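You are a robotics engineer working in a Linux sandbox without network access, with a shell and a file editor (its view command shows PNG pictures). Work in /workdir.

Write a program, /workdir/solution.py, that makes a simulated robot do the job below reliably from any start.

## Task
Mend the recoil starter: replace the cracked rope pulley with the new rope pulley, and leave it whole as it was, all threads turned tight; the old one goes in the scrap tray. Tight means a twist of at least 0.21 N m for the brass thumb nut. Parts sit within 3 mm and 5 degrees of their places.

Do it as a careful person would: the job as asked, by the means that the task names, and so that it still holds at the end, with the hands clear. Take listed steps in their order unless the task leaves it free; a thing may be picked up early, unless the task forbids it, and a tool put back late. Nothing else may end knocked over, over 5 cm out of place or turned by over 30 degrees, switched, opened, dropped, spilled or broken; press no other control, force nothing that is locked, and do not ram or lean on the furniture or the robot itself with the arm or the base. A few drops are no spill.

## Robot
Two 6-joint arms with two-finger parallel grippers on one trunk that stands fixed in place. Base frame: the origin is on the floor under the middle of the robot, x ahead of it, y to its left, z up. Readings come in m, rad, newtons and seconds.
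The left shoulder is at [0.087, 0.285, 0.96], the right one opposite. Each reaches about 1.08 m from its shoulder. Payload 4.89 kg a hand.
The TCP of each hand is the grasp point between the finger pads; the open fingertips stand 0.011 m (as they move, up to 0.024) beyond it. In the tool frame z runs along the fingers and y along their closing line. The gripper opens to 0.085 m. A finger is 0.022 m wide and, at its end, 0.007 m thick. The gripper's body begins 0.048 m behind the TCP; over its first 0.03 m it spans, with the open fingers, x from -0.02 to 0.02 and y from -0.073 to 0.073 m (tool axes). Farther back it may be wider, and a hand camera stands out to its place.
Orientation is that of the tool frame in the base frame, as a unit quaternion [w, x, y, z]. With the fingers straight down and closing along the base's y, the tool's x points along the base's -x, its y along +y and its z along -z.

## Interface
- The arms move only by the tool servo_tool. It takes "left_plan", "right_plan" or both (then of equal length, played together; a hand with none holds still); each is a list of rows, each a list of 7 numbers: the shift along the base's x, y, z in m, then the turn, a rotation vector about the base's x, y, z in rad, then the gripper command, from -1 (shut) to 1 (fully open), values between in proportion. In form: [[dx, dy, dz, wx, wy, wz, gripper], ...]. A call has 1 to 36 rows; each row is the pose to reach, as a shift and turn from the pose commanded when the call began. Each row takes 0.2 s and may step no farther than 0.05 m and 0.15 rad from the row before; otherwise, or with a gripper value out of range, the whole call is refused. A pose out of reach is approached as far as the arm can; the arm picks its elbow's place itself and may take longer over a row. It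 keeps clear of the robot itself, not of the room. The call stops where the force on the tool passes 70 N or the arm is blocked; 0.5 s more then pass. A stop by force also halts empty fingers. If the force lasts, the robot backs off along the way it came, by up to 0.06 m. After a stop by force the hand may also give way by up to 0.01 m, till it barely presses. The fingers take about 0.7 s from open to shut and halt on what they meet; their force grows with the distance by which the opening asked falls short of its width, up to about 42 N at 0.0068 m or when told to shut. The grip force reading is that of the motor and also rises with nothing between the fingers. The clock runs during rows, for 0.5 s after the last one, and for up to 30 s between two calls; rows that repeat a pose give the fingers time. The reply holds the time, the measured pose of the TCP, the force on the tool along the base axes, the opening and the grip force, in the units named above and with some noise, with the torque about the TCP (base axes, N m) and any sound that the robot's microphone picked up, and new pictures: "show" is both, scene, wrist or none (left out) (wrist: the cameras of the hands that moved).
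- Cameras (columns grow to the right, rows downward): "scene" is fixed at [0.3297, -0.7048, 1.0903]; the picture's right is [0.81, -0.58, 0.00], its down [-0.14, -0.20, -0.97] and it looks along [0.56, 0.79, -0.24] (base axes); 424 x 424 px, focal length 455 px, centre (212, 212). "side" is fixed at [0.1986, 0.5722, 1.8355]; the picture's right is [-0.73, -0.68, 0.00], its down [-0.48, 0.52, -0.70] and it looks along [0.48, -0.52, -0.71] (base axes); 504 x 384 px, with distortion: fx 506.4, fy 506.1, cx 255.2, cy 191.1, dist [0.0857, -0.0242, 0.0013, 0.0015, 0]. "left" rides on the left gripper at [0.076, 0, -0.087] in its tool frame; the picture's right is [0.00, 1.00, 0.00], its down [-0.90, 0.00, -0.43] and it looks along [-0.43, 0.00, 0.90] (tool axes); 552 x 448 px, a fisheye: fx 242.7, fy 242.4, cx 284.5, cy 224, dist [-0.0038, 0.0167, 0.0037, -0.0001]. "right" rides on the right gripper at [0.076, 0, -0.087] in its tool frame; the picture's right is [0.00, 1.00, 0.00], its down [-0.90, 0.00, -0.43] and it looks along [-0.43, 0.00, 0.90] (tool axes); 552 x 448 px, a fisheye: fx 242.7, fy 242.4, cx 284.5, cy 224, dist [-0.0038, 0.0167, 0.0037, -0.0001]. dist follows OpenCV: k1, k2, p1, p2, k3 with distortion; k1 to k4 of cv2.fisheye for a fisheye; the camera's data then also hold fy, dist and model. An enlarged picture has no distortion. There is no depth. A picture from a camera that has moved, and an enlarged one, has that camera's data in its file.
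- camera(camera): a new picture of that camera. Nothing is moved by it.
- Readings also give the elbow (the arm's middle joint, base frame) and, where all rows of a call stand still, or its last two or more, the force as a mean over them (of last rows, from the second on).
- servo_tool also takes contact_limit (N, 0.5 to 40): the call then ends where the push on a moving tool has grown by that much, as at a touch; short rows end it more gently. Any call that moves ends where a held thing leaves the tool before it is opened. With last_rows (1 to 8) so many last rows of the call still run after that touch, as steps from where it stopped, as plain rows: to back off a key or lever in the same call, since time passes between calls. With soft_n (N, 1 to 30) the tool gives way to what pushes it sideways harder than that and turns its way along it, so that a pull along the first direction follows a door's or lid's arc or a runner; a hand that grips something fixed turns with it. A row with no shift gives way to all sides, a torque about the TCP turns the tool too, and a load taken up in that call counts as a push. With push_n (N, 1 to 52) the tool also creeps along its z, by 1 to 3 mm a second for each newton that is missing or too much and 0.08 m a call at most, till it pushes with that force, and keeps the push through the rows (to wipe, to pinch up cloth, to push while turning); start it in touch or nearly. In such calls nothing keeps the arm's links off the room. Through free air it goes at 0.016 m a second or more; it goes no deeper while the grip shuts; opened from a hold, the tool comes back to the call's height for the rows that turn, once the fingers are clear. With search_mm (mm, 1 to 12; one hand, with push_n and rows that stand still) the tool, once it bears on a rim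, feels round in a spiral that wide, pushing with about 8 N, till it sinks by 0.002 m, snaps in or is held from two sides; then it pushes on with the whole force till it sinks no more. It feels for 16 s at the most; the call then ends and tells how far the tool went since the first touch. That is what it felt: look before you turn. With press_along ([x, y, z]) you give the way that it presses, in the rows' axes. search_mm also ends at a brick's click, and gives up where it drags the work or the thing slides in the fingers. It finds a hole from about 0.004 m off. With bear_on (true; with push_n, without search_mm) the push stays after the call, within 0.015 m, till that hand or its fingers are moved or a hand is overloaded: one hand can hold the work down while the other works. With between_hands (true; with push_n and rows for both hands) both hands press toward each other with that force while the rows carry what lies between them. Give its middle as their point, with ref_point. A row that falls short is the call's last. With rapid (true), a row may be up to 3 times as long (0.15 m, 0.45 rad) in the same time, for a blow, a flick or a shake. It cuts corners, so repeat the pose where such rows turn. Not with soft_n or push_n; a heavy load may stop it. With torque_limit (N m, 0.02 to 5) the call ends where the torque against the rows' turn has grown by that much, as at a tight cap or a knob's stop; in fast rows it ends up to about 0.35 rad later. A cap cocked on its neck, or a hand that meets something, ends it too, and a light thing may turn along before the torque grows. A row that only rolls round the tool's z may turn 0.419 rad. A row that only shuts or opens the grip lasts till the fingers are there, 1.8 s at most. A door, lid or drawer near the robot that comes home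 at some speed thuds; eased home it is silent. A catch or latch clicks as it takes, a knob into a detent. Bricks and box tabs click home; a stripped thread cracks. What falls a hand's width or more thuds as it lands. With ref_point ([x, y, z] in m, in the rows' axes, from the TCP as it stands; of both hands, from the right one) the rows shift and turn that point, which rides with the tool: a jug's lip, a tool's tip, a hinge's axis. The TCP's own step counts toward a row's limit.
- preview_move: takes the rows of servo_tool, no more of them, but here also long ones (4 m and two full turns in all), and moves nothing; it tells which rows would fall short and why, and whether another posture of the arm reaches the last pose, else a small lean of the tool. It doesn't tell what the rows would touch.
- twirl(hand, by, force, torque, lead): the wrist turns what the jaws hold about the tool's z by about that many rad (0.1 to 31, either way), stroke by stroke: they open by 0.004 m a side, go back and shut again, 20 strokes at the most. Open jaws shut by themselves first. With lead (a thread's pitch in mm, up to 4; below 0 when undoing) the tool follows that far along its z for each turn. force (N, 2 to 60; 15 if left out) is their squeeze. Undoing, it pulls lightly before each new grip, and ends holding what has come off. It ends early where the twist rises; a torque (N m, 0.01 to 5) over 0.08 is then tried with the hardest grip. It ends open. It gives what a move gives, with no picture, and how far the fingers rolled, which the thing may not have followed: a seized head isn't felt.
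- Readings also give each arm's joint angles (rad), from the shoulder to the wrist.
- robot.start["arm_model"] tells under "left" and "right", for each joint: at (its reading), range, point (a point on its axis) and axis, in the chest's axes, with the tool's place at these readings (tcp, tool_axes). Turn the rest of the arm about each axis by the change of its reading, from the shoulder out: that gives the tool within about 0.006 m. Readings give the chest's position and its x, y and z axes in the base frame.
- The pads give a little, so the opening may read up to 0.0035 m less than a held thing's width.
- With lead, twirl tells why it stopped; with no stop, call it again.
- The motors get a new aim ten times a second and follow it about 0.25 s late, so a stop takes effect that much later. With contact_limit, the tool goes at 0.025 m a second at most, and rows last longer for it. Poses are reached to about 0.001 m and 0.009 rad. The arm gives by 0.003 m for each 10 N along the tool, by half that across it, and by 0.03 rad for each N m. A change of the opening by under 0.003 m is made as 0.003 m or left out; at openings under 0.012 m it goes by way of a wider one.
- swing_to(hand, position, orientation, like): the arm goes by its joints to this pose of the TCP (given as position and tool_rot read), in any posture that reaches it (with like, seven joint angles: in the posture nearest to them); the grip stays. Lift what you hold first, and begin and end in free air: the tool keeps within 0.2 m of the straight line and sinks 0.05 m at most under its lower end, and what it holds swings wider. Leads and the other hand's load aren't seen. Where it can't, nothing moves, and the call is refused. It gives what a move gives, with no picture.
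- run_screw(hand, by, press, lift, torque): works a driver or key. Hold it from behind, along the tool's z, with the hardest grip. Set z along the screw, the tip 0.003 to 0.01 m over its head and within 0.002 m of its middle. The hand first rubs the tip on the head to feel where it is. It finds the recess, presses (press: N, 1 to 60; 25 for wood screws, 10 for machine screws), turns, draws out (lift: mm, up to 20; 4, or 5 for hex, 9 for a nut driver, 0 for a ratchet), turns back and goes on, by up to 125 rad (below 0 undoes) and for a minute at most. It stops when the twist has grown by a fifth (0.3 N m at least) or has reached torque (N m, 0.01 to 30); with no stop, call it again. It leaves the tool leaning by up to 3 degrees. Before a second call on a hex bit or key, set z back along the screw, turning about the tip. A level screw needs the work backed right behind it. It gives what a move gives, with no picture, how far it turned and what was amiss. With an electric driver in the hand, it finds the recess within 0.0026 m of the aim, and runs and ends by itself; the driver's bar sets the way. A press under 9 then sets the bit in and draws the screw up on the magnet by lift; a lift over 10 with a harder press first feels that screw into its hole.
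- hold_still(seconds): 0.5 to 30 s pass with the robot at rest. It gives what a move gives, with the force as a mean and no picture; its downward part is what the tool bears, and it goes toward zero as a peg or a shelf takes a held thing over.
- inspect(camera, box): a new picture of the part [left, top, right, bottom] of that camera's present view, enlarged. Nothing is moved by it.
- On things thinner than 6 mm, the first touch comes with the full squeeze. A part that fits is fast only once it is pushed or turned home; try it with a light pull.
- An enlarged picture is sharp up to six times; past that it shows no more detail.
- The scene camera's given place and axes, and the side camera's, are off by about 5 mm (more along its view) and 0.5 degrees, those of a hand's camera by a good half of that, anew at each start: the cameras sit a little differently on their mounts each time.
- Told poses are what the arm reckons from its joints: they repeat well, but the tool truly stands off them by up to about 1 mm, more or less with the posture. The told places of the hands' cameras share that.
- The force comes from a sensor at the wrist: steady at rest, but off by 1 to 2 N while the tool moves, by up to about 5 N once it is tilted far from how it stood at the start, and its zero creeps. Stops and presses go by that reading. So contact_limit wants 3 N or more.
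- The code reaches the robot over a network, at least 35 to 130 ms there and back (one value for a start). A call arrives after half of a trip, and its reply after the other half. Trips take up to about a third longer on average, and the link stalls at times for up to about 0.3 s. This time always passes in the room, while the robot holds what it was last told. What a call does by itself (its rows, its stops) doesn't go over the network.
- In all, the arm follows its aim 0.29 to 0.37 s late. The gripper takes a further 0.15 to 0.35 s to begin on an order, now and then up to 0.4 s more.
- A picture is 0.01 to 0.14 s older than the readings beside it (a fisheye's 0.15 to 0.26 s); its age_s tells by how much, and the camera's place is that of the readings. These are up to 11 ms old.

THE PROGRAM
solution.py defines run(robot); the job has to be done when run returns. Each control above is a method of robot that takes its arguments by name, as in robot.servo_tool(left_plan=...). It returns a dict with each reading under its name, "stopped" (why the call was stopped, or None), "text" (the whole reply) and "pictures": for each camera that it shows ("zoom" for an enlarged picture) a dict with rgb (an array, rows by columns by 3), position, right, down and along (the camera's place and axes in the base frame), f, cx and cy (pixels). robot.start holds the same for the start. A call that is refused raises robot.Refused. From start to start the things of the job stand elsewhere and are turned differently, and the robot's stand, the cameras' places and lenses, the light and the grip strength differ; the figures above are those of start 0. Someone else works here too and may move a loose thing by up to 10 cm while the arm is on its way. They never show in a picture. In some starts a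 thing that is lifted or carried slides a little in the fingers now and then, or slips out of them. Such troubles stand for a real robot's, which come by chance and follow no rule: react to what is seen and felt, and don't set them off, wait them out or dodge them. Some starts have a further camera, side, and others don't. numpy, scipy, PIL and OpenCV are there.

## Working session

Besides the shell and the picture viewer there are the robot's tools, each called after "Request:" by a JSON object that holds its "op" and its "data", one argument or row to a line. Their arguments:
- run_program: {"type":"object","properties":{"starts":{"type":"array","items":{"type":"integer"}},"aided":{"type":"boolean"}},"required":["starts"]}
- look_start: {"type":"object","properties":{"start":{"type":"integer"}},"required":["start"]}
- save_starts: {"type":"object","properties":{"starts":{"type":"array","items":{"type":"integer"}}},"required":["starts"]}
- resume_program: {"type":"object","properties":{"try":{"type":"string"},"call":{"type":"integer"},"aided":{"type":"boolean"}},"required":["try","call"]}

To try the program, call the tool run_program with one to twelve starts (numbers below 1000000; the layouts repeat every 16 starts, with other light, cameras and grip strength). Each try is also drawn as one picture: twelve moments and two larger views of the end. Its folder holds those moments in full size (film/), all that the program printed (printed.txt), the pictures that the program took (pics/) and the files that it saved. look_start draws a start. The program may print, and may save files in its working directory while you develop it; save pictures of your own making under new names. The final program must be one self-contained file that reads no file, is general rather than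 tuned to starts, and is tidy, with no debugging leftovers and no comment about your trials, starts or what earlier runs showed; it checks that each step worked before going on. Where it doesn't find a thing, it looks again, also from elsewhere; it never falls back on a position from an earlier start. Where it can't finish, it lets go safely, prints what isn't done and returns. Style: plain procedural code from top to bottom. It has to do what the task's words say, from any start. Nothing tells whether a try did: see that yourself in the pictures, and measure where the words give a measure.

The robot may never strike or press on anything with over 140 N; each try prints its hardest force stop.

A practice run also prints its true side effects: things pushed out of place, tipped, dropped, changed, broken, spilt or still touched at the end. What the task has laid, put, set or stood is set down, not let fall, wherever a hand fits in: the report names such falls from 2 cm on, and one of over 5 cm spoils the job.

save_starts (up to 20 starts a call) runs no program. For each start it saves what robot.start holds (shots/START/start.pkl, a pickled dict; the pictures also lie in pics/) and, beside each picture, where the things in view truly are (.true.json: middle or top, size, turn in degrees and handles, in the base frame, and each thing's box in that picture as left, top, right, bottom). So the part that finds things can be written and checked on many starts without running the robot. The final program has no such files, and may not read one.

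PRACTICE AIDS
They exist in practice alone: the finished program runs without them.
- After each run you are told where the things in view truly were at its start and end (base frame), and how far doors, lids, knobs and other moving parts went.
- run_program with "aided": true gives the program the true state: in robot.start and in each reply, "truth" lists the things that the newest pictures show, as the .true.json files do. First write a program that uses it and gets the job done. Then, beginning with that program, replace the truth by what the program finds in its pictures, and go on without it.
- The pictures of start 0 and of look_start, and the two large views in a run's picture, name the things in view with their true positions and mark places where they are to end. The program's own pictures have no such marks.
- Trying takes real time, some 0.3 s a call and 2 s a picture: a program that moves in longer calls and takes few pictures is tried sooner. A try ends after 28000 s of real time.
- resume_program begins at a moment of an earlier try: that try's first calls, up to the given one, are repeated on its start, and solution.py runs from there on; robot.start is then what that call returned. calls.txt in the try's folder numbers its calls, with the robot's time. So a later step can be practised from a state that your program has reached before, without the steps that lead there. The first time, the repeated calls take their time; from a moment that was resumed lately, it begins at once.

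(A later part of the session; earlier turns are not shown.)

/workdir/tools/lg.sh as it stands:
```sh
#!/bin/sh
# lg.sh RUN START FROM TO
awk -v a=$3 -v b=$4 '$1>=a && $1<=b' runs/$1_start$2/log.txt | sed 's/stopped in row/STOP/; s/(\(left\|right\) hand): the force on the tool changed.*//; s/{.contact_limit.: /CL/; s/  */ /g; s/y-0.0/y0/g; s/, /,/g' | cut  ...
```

View /workdir/runs/058_start224/film.png

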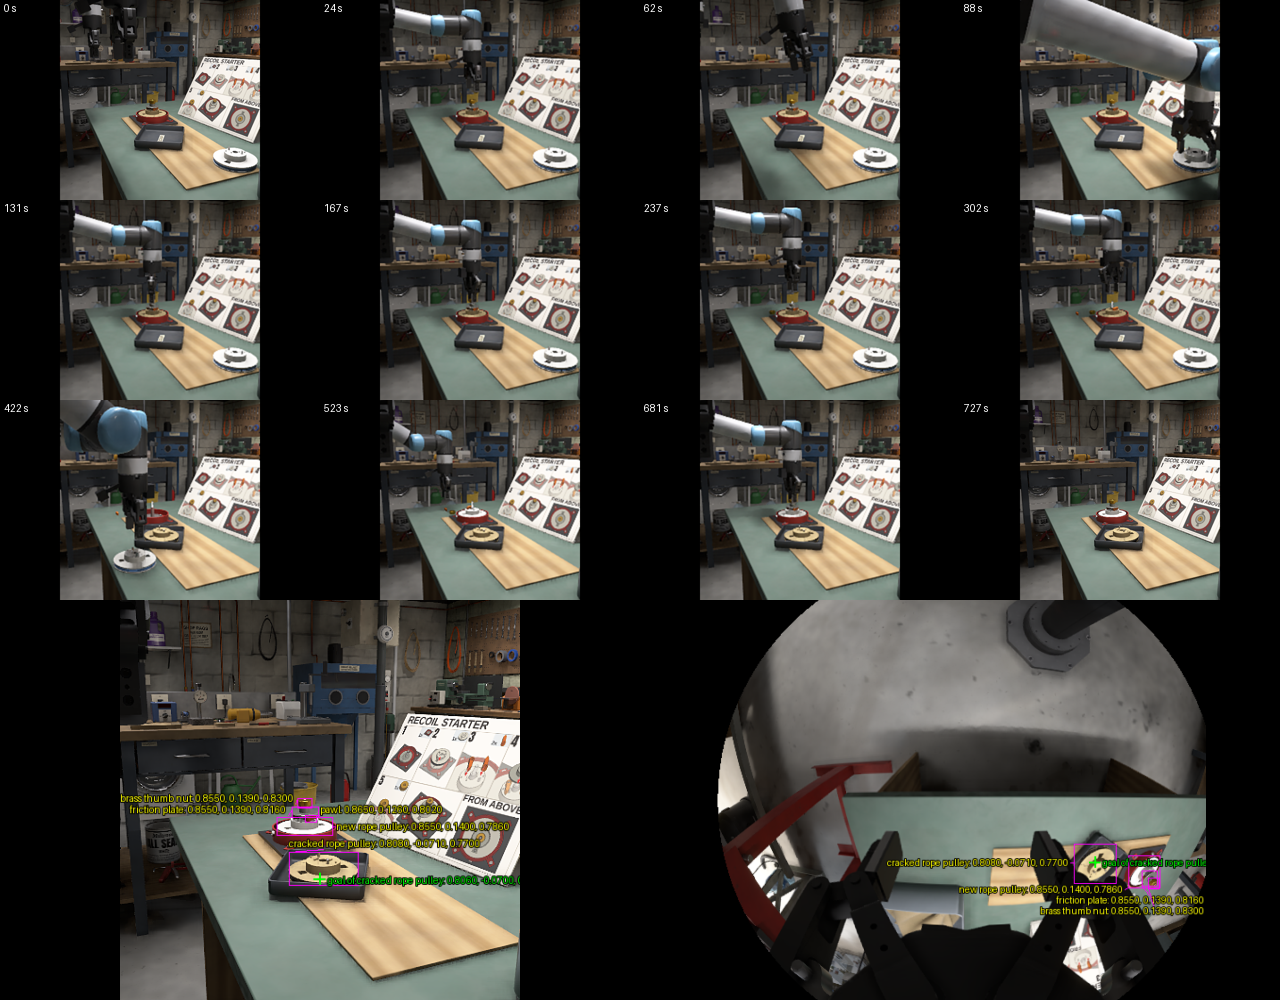

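Request:
{"op": "run_program", "data": {
  "starts": [225,226,227,228,229,230,231,232,233,234,235,236]
}}

```text
start 225: the program ran to its end; ended at 698 s after 408 calls; force stops 0; side effects: none; picture: runs/059_start225/film.png
truly, at the start (base frame, m): new rope pulley middle [0.81, -0.281, 0.766], turned 106.0 degrees; pawl middle [0.864, 0.176, 0.802], turned 28.0 degrees; friction plate middle [0.855, 0.19, 0.816], turned -90.0 degrees; brass thumb nut middle [0.855, 0.19, 0.83], turned -90.0 degrees; cracked rope pulley middle [0.855, 0.19, 0.786], turned -90.0 degrees; scrap top [0.895, -0.051, 0.75], turned 89.0 degrees; starter housing middle [0.855, 0.19, 0.789], turned -90.0 degrees
truly, at the end (base frame, m): new rope pulley middle [0.856, 0.19, 0.786], turned 91.0 degrees; pawl middle [0.865, 0.176, 0.802], turned 28.0 degrees; pawl middle [0.846, 0.204, 0.802], turned -151.0 degrees; friction plate middle [0.855, 0.19, 0.816], turned -90.0 degrees; brass thumb nut middle [0.855, 0.19, 0.83], turned 32.0 degrees; cracked rope pulley middle [0.892, -0.051, 0.77], turned -99.0 degrees; scrap top [0.895, -0.051, 0.75], turned 89.0 degrees
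The thumb nut is tightened to 0.35 N m.
The starter is mended.

start 226: the program ran to its end; ended at 718 s after 405 calls; force stops 0; side effects: none; picture: runs/059_start226/film.png
truly, at the start (base frame, m): new rope pulley middle [0.979, -0.174, 0.766], turned 176.0 degrees; pawl middle [0.914, 0.276, 0.802], turned 28.0 degrees; pawl middle [0.896, 0.304, 0.802], turned -152.0 degrees; friction plate middle [0.905, 0.29, 0.816], turned -90.0 degrees; brass thumb nut middle [0.905, 0.29, 0.83], turned -90.0 degrees; cracked rope pulley middle [0.905, 0.29, 0.786], turned -90.0 degrees; scrap top [0.862, 0.081, 0.75], turned -19.0 degrees
truly, at the end (base frame, m): new rope pulley middle [0.905, 0.29, 0.786], turned 91.0 degrees; pawl middle [0.915, 0.276, 0.802], turned 29.0 degrees; pawl middle [0.896, 0.304, 0.802], turned -152.0 degrees; friction plate middle [0.905, 0.29, 0.816], turned -90.0 degrees; brass thumb nut middle [0.905, 0.29, 0.83], turned 40.0 degrees; cracked rope pulley middle [0.864, 0.08, 0.77], turned -90.0 degrees; scrap top [0.862, 0.081, 0.75], turned -19.0 degrees
The thumb nut is tightened to 0.37 N m.
The starter is mended.

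start 227: the program ran to its end; ended at 710 s after 403 calls; force stops 0; side effects: none; picture: runs/059_start227/film.png
truly, at the start (base frame, m): new rope pulley middle [0.908, -0.258, 0.766], turned 51.0 degrees; pawl middle [0.864, 0.176, 0.802], turned 28.0 degrees; friction plate middle [0.855, 0.19, 0.816], turned -90.0 degrees; brass thumb nut middle [0.855, 0.19, 0.83], turned -90.0 degrees; cracked rope pulley middle [0.855, 0.19, 0.786], turned -90.0 degrees; scrap top [0.913, -0.035, 0.75], turned 31.0 degrees; starter housing middle [0.855, 0.19, 0.789], turned -90.0 degrees; starter board middle [0.855, -0.01, 0.743], turned -90.0 degrees
truly, at the end (base frame, m): new rope pulley middle [0.855, 0.19, 0.786], turned 91.0 degrees; pawl middle [0.864, 0.176, 0.802], turned 29.0 degrees; pawl middle [0.845, 0.204, 0.802], turned -153.0 degrees; friction plate middle [0.855, 0.19, 0.816], turned -90.0 degrees; brass thumb nut middle [0.855, 0.19, 0.83], turned 35.0 degrees; cracked rope pulley middle [0.913, -0.035, 0.77], turned -99.0 degrees; scrap top [0.913, -0.035, 0.75], turned 31.0 degrees
The thumb nut is tightened to 0.34 N m.
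The starter is mended.

start 228: the program ran to its end; ended at 759 s after 420 calls; force stops 0; side effects: none; picture: runs/059_start228/film.png
truly, at the start (base frame, m): new rope pulley middle [0.797, -0.198, 0.766], turned -176.0 degrees; pawl middle [0.864, 0.276, 0.802], turned 28.0 degrees; friction plate middle [0.855, 0.29, 0.816], turned -90.0 degrees; brass thumb nut middle [0.855, 0.29, 0.83], turned -90.0 degrees; cracked rope pulley middle [0.855, 0.29, 0.786], turned -90.0 degrees; scrap top [0.843, 0.038, 0.75], turned 120.0 degrees; starter housing middle [0.855, 0.29, 0.789], turned -90.0 degrees
truly, at the end (base frame, m): new rope pulley middle [0.855, 0.289, 0.786], turned -89.0 degrees; pawl middle [0.865, 0.275, 0.802], turned 27.0 degrees; pawl middle [0.845, 0.304, 0.802], turned -151.0 degrees; friction plate middle [0.855, 0.29, 0.816], turned -90.0 degrees; brass thumb nut middle [0.855, 0.29, 0.83], turned 40.0 degrees; cracked rope pulley middle [0.842, 0.038, 0.77], turned -90.0 degrees; scrap top [0.843, 0.038, 0.75], turned 120.0 degrees
The thumb nut is tightened to 0.35 N m.
The starter is mended.

start 229: the program ran to its end; ended at 761 s after 407 calls; force stops 0; side effects: none; picture: runs/059_start229/film.png
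truly, at the start (base frame, m): new rope pulley middle [0.959, -0.152, 0.766], turned -162.0 degrees; pawl middle [0.914, 0.226, 0.802], turned 28.0 degrees; friction plate middle [0.905, 0.24, 0.816], turned -90.0 degrees; brass thumb nut middle [0.905, 0.24, 0.83], turned -90.0 degrees; cracked rope pulley middle [0.905, 0.24, 0.786], turned -90.0 degrees; scrap top [0.848, 0.048, 0.75], turned -12.0 degrees; starter housing middle [0.905, 0.24, 0.789], turned -90.0 degrees; scrap tray middle [0.848, 0.048, 0.759], turned -12.0 degrees
truly, at the end (base frame, m): new rope pulley middle [0.905, 0.239, 0.786], turned -90.0 degrees; pawl middle [0.915, 0.225, 0.802], turned 28.0 degrees; pawl middle [0.896, 0.253, 0.802], turned -152.0 degrees; friction plate middle [0.905, 0.24, 0.816], turned -90.0 degrees; brass thumb nut middle [0.905, 0.239, 0.83], turned 37.0 degrees; cracked rope pulley middle [0.85, 0.047, 0.77], turned -90.0 degrees; scrap top [0.848, 0.048, 0.75], turned -12.0 degrees
The thumb nut is tightened to 0.36 N m.
The starter is mended.

start 230: the program ran to its end; ended at 708 s after 407 calls; force stops 0; side effects: none; picture: runs/059_start230/film.png
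truly, at the start (base frame, m): new rope pulley middle [0.81, -0.191, 0.766], turned 165.0 degrees; pawl middle [0.914, 0.226, 0.802], turned 28.0 degrees; friction plate middle [0.905, 0.24, 0.816], turned -90.0 degrees; brass thumb nut middle [0.905, 0.24, 0.83], turned -90.0 degrees; cracked rope pulley middle [0.905, 0.24, 0.786], turned -90.0 degrees; scrap top [0.865, 0.031, 0.75], turned -179.0 degrees
truly, at the end (base frame, m): new rope pulley middle [0.905, 0.24, 0.786], turned 90.0 degrees; pawl middle [0.914, 0.226, 0.802], turned 29.0 degrees; pawl middle [0.896, 0.254, 0.802], turned -152.0 degrees; friction plate middle [0.905, 0.239, 0.816], turned -90.0 degrees; brass thumb nut middle [0.905, 0.24, 0.83], turned 37.0 degrees; cracked rope pulley middle [0.865, 0.031, 0.77], turned -90.0 degrees; scrap top [0.865, 0.031, 0.75], turned -179.0 degrees
The thumb nut is tightened to 0.35 N m.
The starter is mended.

start 231: the program ran to its end; ended at 778 s after 431 calls; force stops 0; side effects: none; picture: runs/059_start231/film.png
truly, at the start (base frame, m): new rope pulley middle [0.924, -0.274, 0.766], turned 18.0 degrees; pawl middle [0.846, 0.204, 0.802], turned -152.0 degrees; friction plate middle [0.855, 0.19, 0.816], turned -90.0 degrees; brass thumb nut middle [0.855, 0.19, 0.83], turned -90.0 degrees; cracked rope pulley middle [0.855, 0.19, 0.786], turned -90.0 degrees; scrap top [0.942, -0.035, 0.75], turned -90.0 degrees; starter board middle [0.855, -0.01, 0.743], turned -90.0 degrees
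truly, at the end (base frame, m): new rope pulley middle [0.855, 0.19, 0.786], turned 90.0 degrees; pawl middle [0.865, 0.176, 0.802], turned 28.0 degrees; pawl middle [0.846, 0.204, 0.802], turned -152.0 degrees; friction plate middle [0.855, 0.19, 0.816], turned -91.0 degrees; brass thumb nut middle [0.855, 0.19, 0.83], turned 33.0 degrees; cracked rope pulley middle [0.942, -0.035, 0.77], turned -110.0 degrees; scrap top [0.942, -0.035, 0.75], turned -90.0 degrees
The thumb nut is tightened to 0.41 N m.
The starter is mended.

start 232: the program ran to its end; ended at 1018 s after 527 calls; force stops 0; side effects: none; picture: runs/059_start232/film.png
truly, at the start (base frame, m): new rope pulley middle [0.784, -0.172, 0.766], turned 136.0 degrees; pawl middle [0.864, 0.226, 0.802], turned 28.0 degrees; pawl middle [0.846, 0.254, 0.802], turned -152.0 degrees; friction plate middle [0.855, 0.24, 0.816], turned -90.0 degrees; brass thumb nut middle [0.855, 0.24, 0.83], turned -90.0 degrees; cracked rope pulley middle [0.855, 0.24, 0.786], turned -90.0 degrees; scrap top [0.779, 0.031, 0.75], turned -147.0 degrees; scrap tray middle [0.779, 0.031, 0.759], turned -147.0 degrees; starter housing middle [0.855, 0.24, 0.789], turned -90.0 degrees
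truly, at the end (base frame, m): new rope pulley middle [0.855, 0.24, 0.786], turned 90.0 degrees; pawl middle [0.865, 0.225, 0.802], turned 29.0 degrees; pawl middle [0.846, 0.253, 0.802], turned -151.0 degrees; friction plate middle [0.855, 0.24, 0.816], turned -90.0 degrees; brass thumb nut middle [0.855, 0.24, 0.83], turned 38.0 degrees; cracked rope pulley middle [0.778, 0.031, 0.77], turned -90.0 degrees; scrap top [0.779, 0.031, 0.75], turned -147.0 degrees
take off the far pawl: it slipped out of the fingers.
take off the far pawl: the left hand cannot get there.
set it down: the left hand cannot get there.
set it down: the left hand cannot get there.
The thumb nut is tightened to 0.37 N m.
The starter is mended.

start 233: the program ran to its end; ended at 723 s after 400 calls; force stops 0; side effects: none; picture: runs/059_start233/film.png
truly, at the start (base frame, m): new rope pulley middle [0.82, -0.293, 0.766], turned -119.0 degrees; pawl middle [0.864, 0.126, 0.802], turned 28.0 degrees; friction plate middle [0.855, 0.14, 0.816], turned -90.0 degrees; brass thumb nut middle [0.855, 0.14, 0.83], turned -90.0 degrees; cracked rope pulley middle [0.855, 0.14, 0.786], turned -90.0 degrees; scrap top [0.779, -0.093, 0.75], turned -99.0 degrees; scrap tray middle [0.779, -0.093, 0.759], turned -99.0 degrees; starter board middle [0.855, -0.06, 0.743], turned -90.0 degrees
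truly, at the end (base frame, m): new rope pulley middle [0.855, 0.14, 0.786], turned -90.0 degrees; pawl middle [0.865, 0.126, 0.802], turned 28.0 degrees; pawl middle [0.845, 0.154, 0.802], turned -152.0 degrees; friction plate middle [0.856, 0.14, 0.816], turned -90.0 degrees; brass thumb nut middle [0.855, 0.14, 0.83], turned 37.0 degrees; cracked rope pulley middle [0.778, -0.093, 0.77], turned -90.0 degrees; scrap top [0.779, -0.093, 0.75], turned -99.0 degrees
The thumb nut is tightened to 0.35 N m.
The starter is mended.

start 234: the program ran to its end; ended at 777 s after 438 calls; force stops 0; side effects: none; picture: runs/059_start234/film.png
truly, at the start (base frame, m): new rope pulley middle [0.801, -0.216, 0.766], turned 20.0 degrees; pawl middle [0.864, 0.176, 0.802], turned 28.0 degrees; friction plate middle [0.855, 0.19, 0.816], turned -90.0 degrees; brass thumb nut middle [0.855, 0.19, 0.83], turned -90.0 degrees; cracked rope pulley middle [0.855, 0.19, 0.786], turned -90.0 degrees; scrap top [0.865, -0.03, 0.75], turned -90.0 degrees; starter housing middle [0.855, 0.19, 0.789], turned -90.0 degrees; scrap tray middle [0.865, -0.03, 0.759], turned -90.0 degrees; starter board middle [0.855, -0.01, 0.743], turned -90.0 degrees
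truly, at the end (base frame, m): new rope pulley middle [0.855, 0.189, 0.786], turned 90.0 degrees; pawl middle [0.865, 0.175, 0.802], turned 28.0 degrees; pawl middle [0.846, 0.203, 0.802], turned -152.0 degrees; friction plate middle [0.855, 0.189, 0.816], turned -90.0 degrees; brass thumb nut middle [0.855, 0.189, 0.83], turned 36.0 degrees; cracked rope pulley middle [0.864, -0.03, 0.77], turned -99.0 degrees; scrap top [0.865, -0.031, 0.75], turned -90.0 degrees
find the parts: the views of the new pulley disagree.
The thumb nut is tightened to 0.39 N m.
The starter is mended.

start 235: the program ran to its end; ended at 741 s after 423 calls; force stops 0; side effects: none; picture: runs/059_start235/film.png
truly, at the start (base frame, m): new rope pulley middle [0.831, -0.273, 0.766], turned 120.0 degrees; pawl middle [0.864, 0.176, 0.802], turned 28.0 degrees; pawl middle [0.846, 0.204, 0.802], turned -152.0 degrees; friction plate middle [0.855, 0.19, 0.816], turned -90.0 degrees; brass thumb nut middle [0.855, 0.19, 0.83], turned -90.0 degrees; cracked rope pulley middle [0.855, 0.19, 0.786], turned -90.0 degrees; scrap top [0.825, -0.022, 0.75], turned 41.0 degrees; scrap tray middle [0.825, -0.022, 0.759], turned 41.0 degrees; starter board middle [0.855, -0.01, 0.743], turned -90.0 degrees
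truly, at the end (base frame, m): new rope pulley middle [0.855, 0.189, 0.786], turned 91.0 degrees; pawl middle [0.865, 0.176, 0.802], turned 29.0 degrees; pawl middle [0.846, 0.203, 0.802], turned -151.0 degrees; friction plate middle [0.856, 0.19, 0.816], turned -90.0 degrees; brass thumb nut middle [0.855, 0.19, 0.83], turned 34.0 degrees; cracked rope pulley middle [0.826, -0.023, 0.77], turned -90.0 degrees; scrap top [0.825, -0.022, 0.75], turned 41.0 degrees
fit and tighten the thumb nut: it slipped out of the fingers.
The thumb nut is tightened to 0.36 N m.
The starter is mended.

start 236: the program ran to its end; ended at 715 s after 401 calls; force stops 0; side effects: none; picture: runs/059_start236/film.png
truly, at the start (base frame, m): new rope pulley middle [0.775, -0.293, 0.766], turned 93.0 degrees; pawl middle [0.864, 0.126, 0.802], turned 28.0 degrees; friction plate middle [0.855, 0.14, 0.816], turned -90.0 degrees; brass thumb nut middle [0.855, 0.14, 0.83], turned -90.0 degrees; cracked rope pulley middle [0.855, 0.14, 0.786], turned -90.0 degrees; scrap top [0.816, -0.094, 0.75], turned -126.0 degrees; scrap tray middle [0.816, -0.094, 0.759], turned -126.0 degrees
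truly, at the end (base frame, m): new rope pulley middle [0.855, 0.139, 0.786], turned 91.0 degrees; pawl middle [0.865, 0.125, 0.802], turned 29.0 degrees; pawl middle [0.846, 0.153, 0.802], turned -152.0 degrees; friction plate middle [0.855, 0.14, 0.816], turned -89.0 degrees; brass thumb nut middle [0.855, 0.14, 0.83], turned 37.0 degrees; cracked rope pulley middle [0.817, -0.096, 0.77], turned -95.0 degrees; scrap top [0.816, -0.094, 0.75], turned -126.0 degrees
The thumb nut is tightened to 0.39 N m.
The starter is mended.
```

```bash
cd /workdir; grep -n "TROUBLE" runs/059_start232/log.txt | cut -c1-120; N=$(grep -m1 "cannot get there" runs/059_start232/log.txt | awk '{print $1}'); tools/lg.sh 059 232 $((N-26)) $((N+22)) 210 | uniq -f2
```

```text
214:174  333.9    ! TROUBLE carry it slipped out of the fingers
215:174  333.9   ! TROUBLE park it slipped out of the fingers
247:194  385.2     ! TROUBLE carry the left hand cannot get there
248:194  385.2    ! TROUBLE park the left hand cannot get there
249:194  385.2   ! TROUBLE take the left hand cannot get there
254:195  386.2     ! TROUBLE carry the left hand cannot get there
255:195  386.2    ! TROUBLE park the left hand cannot get there
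259:196  387.3     ! TROUBLE carry the left hand cannot get there
260:196  387.3    ! TROUBLE park the left hand cannot get there
168 321.2 . l (864.5 226.0 867.7 y117.7 t0.3) w43.6 F [-1.1,0.7,0.5] Tz 0.0 j2.13 
169 324.4 . l (864.4 225.9 822.6 y117.7 t0.3) w43.6 F [-0.8,-0.6,1.0] Tz -0.01 j2.13 CL3.0} 
170 324.4 locate PAWL guess (864.5 225.6 796.5 y27.9 t0.0) -> (864.3 225.5 796.5 y27.6 t0.0) s0.86 
171 326.5 . l (864.2 224.9 822.8 y117.7 t0.2) w43.6 F [-1.0,0.2,0.0] Tz 0.01 j2.13 
171 326.5 > close_on left far pawl 
172 328.7 . l (864.2 224.9 822.8 y117.7 t0.2) w32.7 F [-0.9,0.1,0.0] Tz 0.01 j2.13 
172 328.7 > park left
172 328.7 > carry left 
173 331.7 . l (864.1 225.4 865.7 y117.7 t0.2) w32.7 F [-0.7,-0.6,-0.8] Tz -0.02 j2.13 CL10} 
174 333.9 . l (864.1 225.2 865.8 y-0.1 t0.2) w28.1 F [-0.8,-0.5,-0.2] Tz -0.03 j0.07 STOP 6 (left hand): the held thing left the tool; the commanded pose is now the measured one 
174 333.9 ! TROUBLE carry it slipped out of the fingers
174 333.9 ! TROUBLE park it slipped out of the fingers
174 333.9 > free_hand left
175 335.5 . l (864.1 225.3 865.8 y-0.1 t0.2) w39.9 F [-0.7,-0.2,-0.6] Tz -0.03 j0.07 
176 336.9 . l (864.3 225.1 875.5 y-0.1 t0.2) w39.9 F [-0.5,0.3,0.0] Tz -0.02 j0.07 
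176 336.9 > free_hand right
176 336.9 > take left far pawl
176 336.9 > reach_for left far pawl 
176 336.9 > search left far pawl 
177 338.9 . l (864.2 224.9 955.5 y-0.1 t0.2) w39.9 F [-1.6,-0.7,-0.4] Tz -0.04 j0.07 
178 340.7 . l (784.4 225.3 995.3 y-0.1 t11.3) w39.9 F [-0.8,-0.5,0.4] Tz 0.01 j0.09 
179 340.7 recognise PAWL_ON_SIDE(893.2 207.7 799.2 y56.8 t28.8)s0.71 true
180 354.4 . l (893.6 207.1 944.0 y-0.1 t0.1) w39.9 F [-1.5,0.3,-0.3] Tz -0.03 j0.09 
181 354.4 recognise PAWL_ON_SIDE(910.8 205.4 780.7 y63.0 t47.2)s0.90 true
181 354.4 plan PAWL_ON_SIDE turn 270 w33 shift 0 (902.7 209.9 806.0 y-27.0 t0.0)
182 362.1 . l (902.3 209.9 865.9 y-26.9 t0.2) w39.9 F [-0.6,-0.5,-0.5] Tz -0.01 j-0.38 
183 362.1 locate PAWL_ON_SIDE guess (910.8 205.4 780.7 y63.0 t47.2) -> (910.5 205.3 780.5 y63.1 t47.2) s0.88 
183 362.1 plan PAWL_ON_SIDE turn 270 w33 shift 0 (902.5 209.8 806.0 y-26.9 t0.0)
184 364.7 . l (902.3 209.9 866.0 y-26.9 t0.2) w43.9 F [-0.5,-0.6,-0.3] Tz -0.01 j-0.38 
185 366.1 . l (902.5 210.2 851.0 y-26.9 t0.2) w43.9 F [-1.3,-0.3,-0.2] Tz -0.03 j-0.38 
186 369.1 . l (902.5 210.2 806.2 y-26.9 t0.2) w43.9 F [-0.8,-0.7,0.5] Tz -0.03 j-0.38 CL3.0} 
187 370.6 . l (902.8 210.1 803.8 y-26.9 t0.4) w43.9 F [-1.0,-0.4,1.0] Tz 0.0 j-0.38 CL3.0} STOP 5 
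188 371.8 . l (902.7 210.1 803.8 y-26.9 t0.4) w43.9 F [-0.8,-0.3,0.9] Tz -0.01 j-0.38 CL3.0} STOP 3 
189 371.8 locate PAWL_ON_SIDE guess (910.5 205.3 780.5 y63.1 t47.2) -> (909.8 205.9 781.6 y63.1 t43.7) s0.85 
190 373.9 . l (901.7 210.4 803.8 y-26.9 t0.3) w43.9 F [-1.3,0.3,0.0] Tz -0.02 j-0.38 
190 373.9 > close_on left far pawl 
191 375.6 . l (901.5 209.9 805.3 y-26.9 t0.4) w31.4 F [-1.0,-0.5,2.3] Tz 0.0 j-0.38 
191 375.6 > tip_over left
191 375.6 > park left
191 375.6 > carry left 
192 379.2 . l (901.6 210.1 864.8 y-26.9 t0.4) w31.4 F [-0.9,-0.5,-0.8] Tz -0.03 j-0.38 CL10} 
193 380.8 . l (901.6 210.1 864.7 y49.9 t0.6) w31.4 F [-1.2,-0.7,-0.1] Tz -0.02 j0.96 
194 385.2 . l (842.1 454.7 804.0 y50.4 t39.7) w31.4 F [-0.9,-1.6,-1.1] Tz -0.06 j0.50 
194 385.2 ! TROUBLE carry the left hand cannot get there
194 385.2 ! TROUBLE park the left hand cannot get there
194 385.2 ! TROUBLE take the left hand cannot get there
194 385.2 > free_hand left
194 385.2 > park left
194 385.2 > carry left 
195 386.2 . l (839.4 459.3 800.5 y50.3 t40.3) w31.4 F [-0.9,-1.2,-1.8] Tz -0.03 j0.49 
195 386.2 ! TROUBLE carry the left hand cannot get there
195 386.2 ! TROUBLE park the left hand cannot get there
195 386.2 > park left
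195 386.2 > carry left 
196 387.3 . l (838.7 462.1 797.4 y50.3 t40.7) w31.4 F [-0.7,-1.2,-1.0] Tz -0.07 j0.48 
196 387.3 ! TROUBLE carry the left hand cannot get there
196 387.3 ! TROUBLE park the left hand cannot get there
197 389.7 . l (838.4 462.4 766.1 y50.3 t40.7) w31.4 F [-0.4,-2.2,0.8] Tz -0.11 j0.48 CL3.0} STOP 9 
198 390.8 . l (838.4 462.4 766.1 y50.3 t40.7) w31.4 F [-0.1,-2.3,0.5] Tz -0.12 j0.48 CL3.0} STOP 2 
199 392.4 . l (838.4 462.4 766.1 y50.3 t40.7) w43.2 F [0.0,-1.8,-0.9] Tz -0.12 j0.48 
200 394.0 . l (835.9 461.5 831.1 y50.5 t40.4) w43.2 F [-0.7,-0.7,-1.4] Tz -0.05 j0.48 
200 394.0 > free_hand right
200 394.0 > take left far pawl
200 394.0 > reach_for left far pawl 
200 394.0 > search left far pawl 
201 395.2 . l (834.8 461.2 851.3 y50.9 t40.2) w43.2 F [-1.3,-0.8,-0.9] Tz -0.01 j0.49 
202 398.4 . l (750.6 457.2 995.0 y0.0 t11.4) w43.2 F [-1.1,-0.6,-0.7] Tz -0.01 j-0.26 
203 398.4 recognise PAWL_ON_SIDE(837.1 456.7 733.4 y137.8 t0.0)s0.77 PAWL(912.2 205.6 773.9 y77.1 t0.0)s0.63 PAWL_ON_SIDE(838.8 258.8 785.6 y-130.0 t48.5)s0.48 true
204 412.5 . l (836.9 456.6 877.9 y0 t0.1) w43.2 F [-1.4,-0.3,-0.7] Tz -0.03 j-0.22 
205 412.5 recognise PAWL_ON_SIDE(833.8 456.7 739.3 y138.0 t0.0)s0.92 true
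206 417.4 . l (837.0 456.7 878.1 y-132.1 t0.2) w43.2 F [-0.3,-0.5,0.2] Tz -0.02 j-2.52 
207 419.0 . l (837.1 460.4 824.3 y-132.0 t0.3) w43.2 F [-1.0,-0.5,0.2] Tz 0.0 j-2.53 
208 419.0 locate PAWL_ON_SIDE guess (833.8 456.7 739.3 y138.0 t0.0) -> (833.6 457.0 739.3 y138.4 t0.0) s0.94 
209 421.1 . l (837.1 460.4 824.3 y-132.0 t0.3) w43.2 F [-1.2,-0.3,0.0] Tz -0.01 j-2.53 
210 422.6 . l (837.0 460.6 809.1 y-131.5 t0.3) w43.2 F [-1.0,-0.3,0.5] Tz -0.02 j-2.52 
211 425.8 . l (836.8 460.5 764.0 y-131.5 t0.3) w43.2 F [-0.9,-0.9,-0.2] Tz 0.01 j-2.52 CL3.0} 
212 427.1 . l (836.8 460.8 762.0 y-131.5 t0.3) w43.2 F [-1.3,-1.4,0.8] Tz 0.0 j-2.52 CL3.0} STOP 3 
213 428.3 . l (836.8 460.8 761.9 y-131.5 t0.3) w43.2 F [-1.1,-1.2,1.2] Tz -0.01 j-2.52 CL3.0} STOP 3 
214 428.3 locate PAWL_ON_SIDE guess (833.6 457.0 739.3 y138.4 t0.0) -> (833.4 457.2 739.3 y138.2 t0.0) s0.85 
215 430.4 . l (836.8 460.7 762.0 y-131.9 t0.3) w43.2 F [-1.8,-0.5,0.0] Tz 0.0 j-2.53 
215 430.4 > close_on left far pawl 
216 432.2 . l (836.9 460.5 763.3 y-131.9 t0.3) w32.3 F [-0.7,-0.6,2.9] Tz -0.02 j-2.53 
216 432.2 > tip_over left
216 432.2 > carry left 
```

Request:
{"op": "run_program", "data": {
  "starts": [237,238,239,240,241,242,243,244,245,246,247,248]
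}}

```text
start 237: the program ran to its end; ended at 701 s after 404 calls; force stops 0; side effects: none; picture: runs/060_start237/film.png
truly, at the start (base frame, m): new rope pulley middle [0.798, -0.243, 0.766], turned -92.0 degrees; pawl middle [0.846, 0.204, 0.802], turned -152.0 degrees; friction plate middle [0.855, 0.19, 0.816], turned -90.0 degrees; brass thumb nut middle [0.855, 0.19, 0.83], turned -90.0 degrees; cracked rope pulley middle [0.855, 0.19, 0.786], turned -90.0 degrees; scrap top [0.866, -0.008, 0.75], turned 99.0 degrees; starter housing middle [0.855, 0.19, 0.789], turned -90.0 degrees
truly, at the end (base frame, m): new rope pulley middle [0.855, 0.19, 0.786], turned -89.0 degrees; pawl middle [0.864, 0.176, 0.802], turned 29.0 degrees; pawl middle [0.845, 0.205, 0.802], turned -153.0 degrees; friction plate middle [0.855, 0.19, 0.816], turned -89.0 degrees; brass thumb nut middle [0.855, 0.19, 0.83], turned 33.0 degrees; cracked rope pulley middle [0.865, -0.008, 0.77], turned -99.0 degrees; scrap top [0.866, -0.008, 0.75], turned 99.0 degrees
The thumb nut is tightened to 0.40 N m.
The starter is mended.

start 238: the program ran to its end; ended at 981 s after 524 calls; force stops 0; side effects: none; picture: runs/060_start238/film.png
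truly, at the start (base frame, m): new rope pulley middle [0.955, -0.165, 0.766], turned 108.0 degrees; pawl middle [0.914, 0.226, 0.802], turned 28.0 degrees; pawl middle [0.896, 0.254, 0.802], turned -152.0 degrees; friction plate middle [0.905, 0.24, 0.816], turned -90.0 degrees; brass thumb nut middle [0.905, 0.24, 0.83], turned -90.0 degrees; cracked rope pulley middle [0.905, 0.24, 0.786], turned -90.0 degrees; scrap top [0.849, 0.009, 0.75], turned -81.0 degrees; starter housing middle [0.905, 0.24, 0.789], turned -90.0 degrees
truly, at the end (base frame, m): new rope pulley middle [0.905, 0.24, 0.786], turned 90.0 degrees; pawl middle [0.915, 0.226, 0.802], turned 28.0 degrees; pawl middle [0.896, 0.254, 0.802], turned -152.0 degrees; friction plate middle [0.905, 0.24, 0.816], turned -90.0 degrees; brass thumb nut middle [0.905, 0.24, 0.83], turned 36.0 degrees; cracked rope pulley middle [0.848, 0.008, 0.77], turned -90.0 degrees; scrap top [0.849, 0.009, 0.75], turned -81.0 degrees
take off the near pawl: it slipped out of the fingers.
The thumb nut is tightened to 0.40 N m.
The starter is mended.

start 239: the program ran to its end; ended at 851 s after 475 calls; force stops 0; side effects: none; picture: runs/060_start239/film.png
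truly, at the start (base frame, m): new rope pulley middle [0.954, -0.298, 0.766], turned -72.0 degrees; pawl middle [0.914, 0.126, 0.802], turned 28.0 degrees; pawl middle [0.896, 0.154, 0.802], turned -152.0 degrees; friction plate middle [0.905, 0.14, 0.816], turned -90.0 degrees; brass thumb nut middle [0.905, 0.14, 0.83], turned -90.0 degrees; cracked rope pulley middle [0.905, 0.14, 0.786], turned -90.0 degrees; scrap top [0.969, -0.088, 0.75], turned 75.0 degrees
truly, at the end (base frame, m): new rope pulley middle [0.905, 0.14, 0.786], turned -90.0 degrees; pawl middle [0.915, 0.126, 0.802], turned 29.0 degrees; pawl middle [0.896, 0.154, 0.802], turned -152.0 degrees; friction plate middle [0.905, 0.14, 0.816], turned -90.0 degrees; brass thumb nut middle [0.905, 0.14, 0.83], turned 39.0 degrees; cracked rope pulley middle [0.966, -0.088, 0.77], turned -106.0 degrees; scrap top [0.969, -0.088, 0.75], turned 74.0 degrees
fit the new pulley: it slipped out of the fingers.
fit the new pulley: it slipped out of the fingers.
The thumb nut is tightened to 0.37 N m.
The starter is mended.

start 240: the program ran to its end; ended at 706 s after 406 calls; force stops 0; side effects: none; picture: runs/060_start240/film.png
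truly, at the start (base frame, m): new rope pulley middle [0.928, -0.298, 0.766], turned -67.0 degrees; pawl middle [0.846, 0.154, 0.802], turned -152.0 degrees; friction plate middle [0.855, 0.14, 0.816], turned -90.0 degrees; brass thumb nut middle [0.855, 0.14, 0.83], turned -90.0 degrees; cracked rope pulley middle [0.855, 0.14, 0.786], turned -90.0 degrees; scrap top [0.806, -0.07, 0.75], turned 59.0 degrees; starter housing middle [0.855, 0.14, 0.789], turned -90.0 degrees; scrap tray middle [0.806, -0.07, 0.759], turned 59.0 degrees
truly, at the end (base frame, m): new rope pulley middle [0.855, 0.139, 0.786], turned -89.0 degrees; pawl middle [0.865, 0.125, 0.802], turned 28.0 degrees; pawl middle [0.846, 0.153, 0.802], turned -152.0 degrees; friction plate middle [0.855, 0.14, 0.816], turned -90.0 degrees; brass thumb nut middle [0.855, 0.139, 0.83], turned 37.0 degrees; cracked rope pulley middle [0.808, -0.071, 0.77], turned -90.0 degrees; scrap top [0.806, -0.07, 0.75], turned 59.0 degrees
The thumb nut is tightened to 0.34 N m.
The starter is mended.

start 241: the program ran to its end; ended at 815 s after 468 calls; force stops 0; side effects: none; picture: runs/060_start241/film.png
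truly, at the start (base frame, m): new rope pulley middle [0.81, -0.281, 0.766], turned 106.0 degrees; pawl middle [0.846, 0.204, 0.802], turned -152.0 degrees; friction plate middle [0.855, 0.19, 0.816], turned -90.0 degrees; brass thumb nut middle [0.855, 0.19, 0.83], turned -90.0 degrees; cracked rope pulley middle [0.855, 0.19, 0.786], turned -90.0 degrees; scrap top [0.895, -0.051, 0.75], turned 89.0 degrees; scrap tray middle [0.895, -0.051, 0.759], turned 89.0 degrees; starter board middle [0.855, -0.01, 0.743], turned -90.0 degrees
truly, at the end (base frame, m): new rope pulley middle [0.855, 0.189, 0.786], turned 90.0 degrees; pawl middle [0.865, 0.176, 0.802], turned 30.0 degrees; pawl middle [0.846, 0.203, 0.802], turned -151.0 degrees; friction plate middle [0.856, 0.19, 0.816], turned -95.0 degrees; brass thumb nut middle [0.855, 0.19, 0.83], turned 35.0 degrees; cracked rope pulley middle [0.892, -0.051, 0.77], turned -99.0 degrees; scrap top [0.895, -0.051, 0.75], turned 89.0 degrees
take off the friction plate: it slipped out of the fingers.
fit the near pawl: it slipped out of the fingers.
fit the far pawl: it does not sit on its seat.
The thumb nut is tightened to 0.40 N m.
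The starter is mended.

start 242: the program ran to its end; ended at 725 s after 405 calls; force stops 0; side effects: none; picture: runs/060_start242/film.png
truly, at the start (base frame, m): new rope pulley middle [0.979, -0.174, 0.766], turned 176.0 degrees; pawl middle [0.914, 0.276, 0.802], turned 28.0 degrees; pawl middle [0.896, 0.304, 0.802], turned -152.0 degrees; friction plate middle [0.905, 0.29, 0.816], turned -90.0 degrees; brass thumb nut middle [0.905, 0.29, 0.83], turned -90.0 degrees; cracked rope pulley middle [0.905, 0.29, 0.786], turned -90.0 degrees; scrap top [0.862, 0.081, 0.75], turned -19.0 degrees
truly, at the end (base frame, m): new rope pulley middle [0.906, 0.29, 0.786], turned 90.0 degrees; pawl middle [0.915, 0.275, 0.802], turned 28.0 degrees; pawl middle [0.896, 0.303, 0.802], turned -152.0 degrees; friction plate middle [0.905, 0.29, 0.816], turned -91.0 degrees; brass thumb nut middle [0.905, 0.29, 0.83], turned 40.0 degrees; cracked rope pulley middle [0.864, 0.079, 0.77], turned -90.0 degrees; scrap top [0.862, 0.081, 0.75], turned -19.0 degrees
The thumb nut is tightened to 0.35 N m.
The starter is mended.

start 243: the program ran to its end; ended at 916 s after 486 calls; force stops 0; side effects: none; picture: runs/060_start243/film.png
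truly, at the start (base frame, m): new rope pulley middle [0.908, -0.258, 0.766], turned 51.0 degrees; pawl middle [0.864, 0.176, 0.802], turned 28.0 degrees; pawl middle [0.846, 0.204, 0.802], turned -152.0 degrees; friction plate middle [0.855, 0.19, 0.816], turned -90.0 degrees; brass thumb nut middle [0.855, 0.19, 0.83], turned -90.0 degrees; cracked rope pulley middle [0.855, 0.19, 0.786], turned -90.0 degrees; scrap top [0.913, -0.035, 0.75], turned 31.0 degrees; starter housing middle [0.855, 0.19, 0.789], turned -90.0 degrees; starter board middle [0.855, -0.01, 0.743], turned -90.0 degrees
truly, at the end (base frame, m): new rope pulley middle [0.856, 0.19, 0.786], turned 91.0 degrees; pawl middle [0.865, 0.176, 0.802], turned 28.0 degrees; pawl middle [0.846, 0.205, 0.802], turned -153.0 degrees; friction plate middle [0.856, 0.19, 0.816], turned -90.0 degrees; brass thumb nut middle [0.855, 0.19, 0.83], turned -155.0 degrees; cracked rope pulley middle [0.913, -0.034, 0.77], turned -100.0 degrees; scrap top [0.913, -0.035, 0.75], turned 31.0 degrees
take off the near pawl: it slipped out of the fingers.
fit the far pawl: it slipped out of the fingers.
fit and tighten the thumb nut: it slipped out of the fingers.
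The thumb nut is tightened to 0.45 N m.
The starter is mended.

start 244: the program ran to its end; ended at 721 s after 407 calls; force stops 0; side effects: none; picture: runs/060_start244/film.png
truly, at the start (base frame, m): new rope pulley middle [0.797, -0.198, 0.766], turned -176.0 degrees; pawl middle [0.864, 0.276, 0.802], turned 28.0 degrees; pawl middle [0.846, 0.304, 0.802], turned -152.0 degrees; friction plate middle [0.855, 0.29, 0.816], turned -90.0 degrees; brass thumb nut middle [0.855, 0.29, 0.83], turned -90.0 degrees; cracked rope pulley middle [0.855, 0.29, 0.786], turned -90.0 degrees; scrap top [0.843, 0.038, 0.75], turned 120.0 degrees; scrap tray middle [0.843, 0.038, 0.759], turned 120.0 degrees; starter board middle [0.855, 0.09, 0.743], turned -90.0 degrees; starter housing middle [0.855, 0.29, 0.789], turned -90.0 degrees
truly, at the end (base frame, m): new rope pulley middle [0.855, 0.29, 0.786], turned -90.0 degrees; pawl middle [0.865, 0.276, 0.802], turned 28.0 degrees; pawl middle [0.846, 0.304, 0.802], turned -152.0 degrees; friction plate middle [0.855, 0.29, 0.816], turned -90.0 degrees; brass thumb nut middle [0.855, 0.29, 0.83], turned 42.0 degrees; cracked rope pulley middle [0.842, 0.038, 0.77], turned -90.0 degrees; scrap top [0.843, 0.038, 0.75], turned 120.0 degrees
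fit the new pulley: it slipped out of the fingers.
The thumb nut is tightened to 0.35 N m.
The starter is mended.

start 245: the program ran to its end; ended at 717 s after 408 calls; force stops 0; side effects: none; picture: runs/060_start245/film.png
truly, at the start (base frame, m): new rope pulley middle [0.959, -0.152, 0.766], turned -162.0 degrees; pawl middle [0.896, 0.254, 0.802], turned -152.0 degrees; friction plate middle [0.905, 0.24, 0.816], turned -90.0 degrees; brass thumb nut middle [0.905, 0.24, 0.83], turned -90.0 degrees; cracked rope pulley middle [0.905, 0.24, 0.786], turned -90.0 degrees; scrap top [0.848, 0.048, 0.75], turned -12.0 degrees; starter housing middle [0.905, 0.24, 0.789], turned -90.0 degrees
truly, at the end (base frame, m): new rope pulley middle [0.906, 0.24, 0.786], turned -89.0 degrees; pawl middle [0.916, 0.225, 0.802], turned 28.0 degrees; pawl middle [0.896, 0.253, 0.802], turned -151.0 degrees; friction plate middle [0.905, 0.24, 0.816], turned -91.0 degrees; brass thumb nut middle [0.905, 0.24, 0.83], turned 36.0 degrees; cracked rope pulley middle [0.85, 0.047, 0.77], turned -91.0 degrees; scrap top [0.848, 0.048, 0.75], turned -12.0 degrees
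The thumb nut is tightened to 0.42 N m.
The starter is mended.

start 246: the program ran to its end; ended at 744 s after 410 calls; force stops 0; side effects: none; picture: runs/060_start246/film.png
truly, at the start (base frame, m): new rope pulley middle [0.81, -0.191, 0.766], turned 165.0 degrees; pawl middle [0.896, 0.254, 0.802], turned -152.0 degrees; friction plate middle [0.905, 0.24, 0.816], turned -90.0 degrees; brass thumb nut middle [0.905, 0.24, 0.83], turned -90.0 degrees; cracked rope pulley middle [0.905, 0.24, 0.786], turned -90.0 degrees; scrap top [0.865, 0.031, 0.75], turned -179.0 degrees
truly, at the end (base frame, m): new rope pulley middle [0.905, 0.24, 0.786], turned 90.0 degrees; pawl middle [0.915, 0.226, 0.802], turned 28.0 degrees; pawl middle [0.896, 0.254, 0.802], turned -152.0 degrees; friction plate middle [0.905, 0.24, 0.816], turned -95.0 degrees; brass thumb nut middle [0.905, 0.24, 0.83], turned 38.0 degrees; cracked rope pulley middle [0.867, 0.031, 0.77], turned -90.0 degrees; scrap top [0.865, 0.031, 0.75], turned -179.0 degrees
The thumb nut is tightened to 0.35 N m.
The starter is mended.

start 247: the program ran to its end; ended at 780 s after 432 calls; force stops 0; side effects: none; picture: runs/060_start247/film.png
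truly, at the start (base frame, m): new rope pulley middle [0.924, -0.274, 0.766], turned 18.0 degrees; pawl middle [0.864, 0.176, 0.802], turned 28.0 degrees; friction plate middle [0.855, 0.19, 0.816], turned -90.0 degrees; brass thumb nut middle [0.855, 0.19, 0.83], turned -90.0 degrees; cracked rope pulley middle [0.855, 0.19, 0.786], turned -90.0 degrees; scrap top [0.942, -0.035, 0.75], turned -90.0 degrees; starter housing middle [0.855, 0.19, 0.789], turned -90.0 degrees; starter board middle [0.855, -0.01, 0.743], turned -90.0 degrees
truly, at the end (base frame, m): new rope pulley middle [0.855, 0.19, 0.786], turned 91.0 degrees; pawl middle [0.865, 0.176, 0.802], turned 30.0 degrees; pawl middle [0.845, 0.204, 0.802], turned -152.0 degrees; friction plate middle [0.855, 0.189, 0.816], turned -89.0 degrees; brass thumb nut middle [0.855, 0.19, 0.83], turned 35.0 degrees; cracked rope pulley middle [0.942, -0.035, 0.77], turned -109.0 degrees; scrap top [0.942, -0.035, 0.75], turned -90.0 degrees
The thumb nut is tightened to 0.41 N m.
The starter is mended.

start 248: the program ran to its end; ended at 729 s after 404 calls; force stops 0; side effects: none; picture: runs/060_start248/film.png
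truly, at the start (base frame, m): new rope pulley middle [0.784, -0.172, 0.766], turned 136.0 degrees; pawl middle [0.864, 0.226, 0.802], turned 28.0 degrees; friction plate middle [0.855, 0.24, 0.816], turned -90.0 degrees; brass thumb nut middle [0.855, 0.24, 0.83], turned -90.0 degrees; cracked rope pulley middle [0.855, 0.24, 0.786], turned -90.0 degrees; scrap top [0.779, 0.031, 0.75], turned -147.0 degrees; starter housing middle [0.855, 0.24, 0.789], turned -90.0 degrees; scrap tray middle [0.779, 0.031, 0.759], turned -147.0 degrees
truly, at the end (base frame, m): new rope pulley middle [0.855, 0.24, 0.786], turned 90.0 degrees; pawl middle [0.865, 0.226, 0.802], turned 29.0 degrees; pawl middle [0.845, 0.254, 0.802], turned -152.0 degrees; friction plate middle [0.856, 0.24, 0.816], turned -90.0 degrees; brass thumb nut middle [0.855, 0.24, 0.83], turned 39.0 degrees; cracked rope pulley middle [0.778, 0.031, 0.77], turned -90.0 degrees; scrap top [0.779, 0.031, 0.75], turned -147.0 degrees
The thumb nut is tightened to 0.36 N m.
The starter is mended.
```

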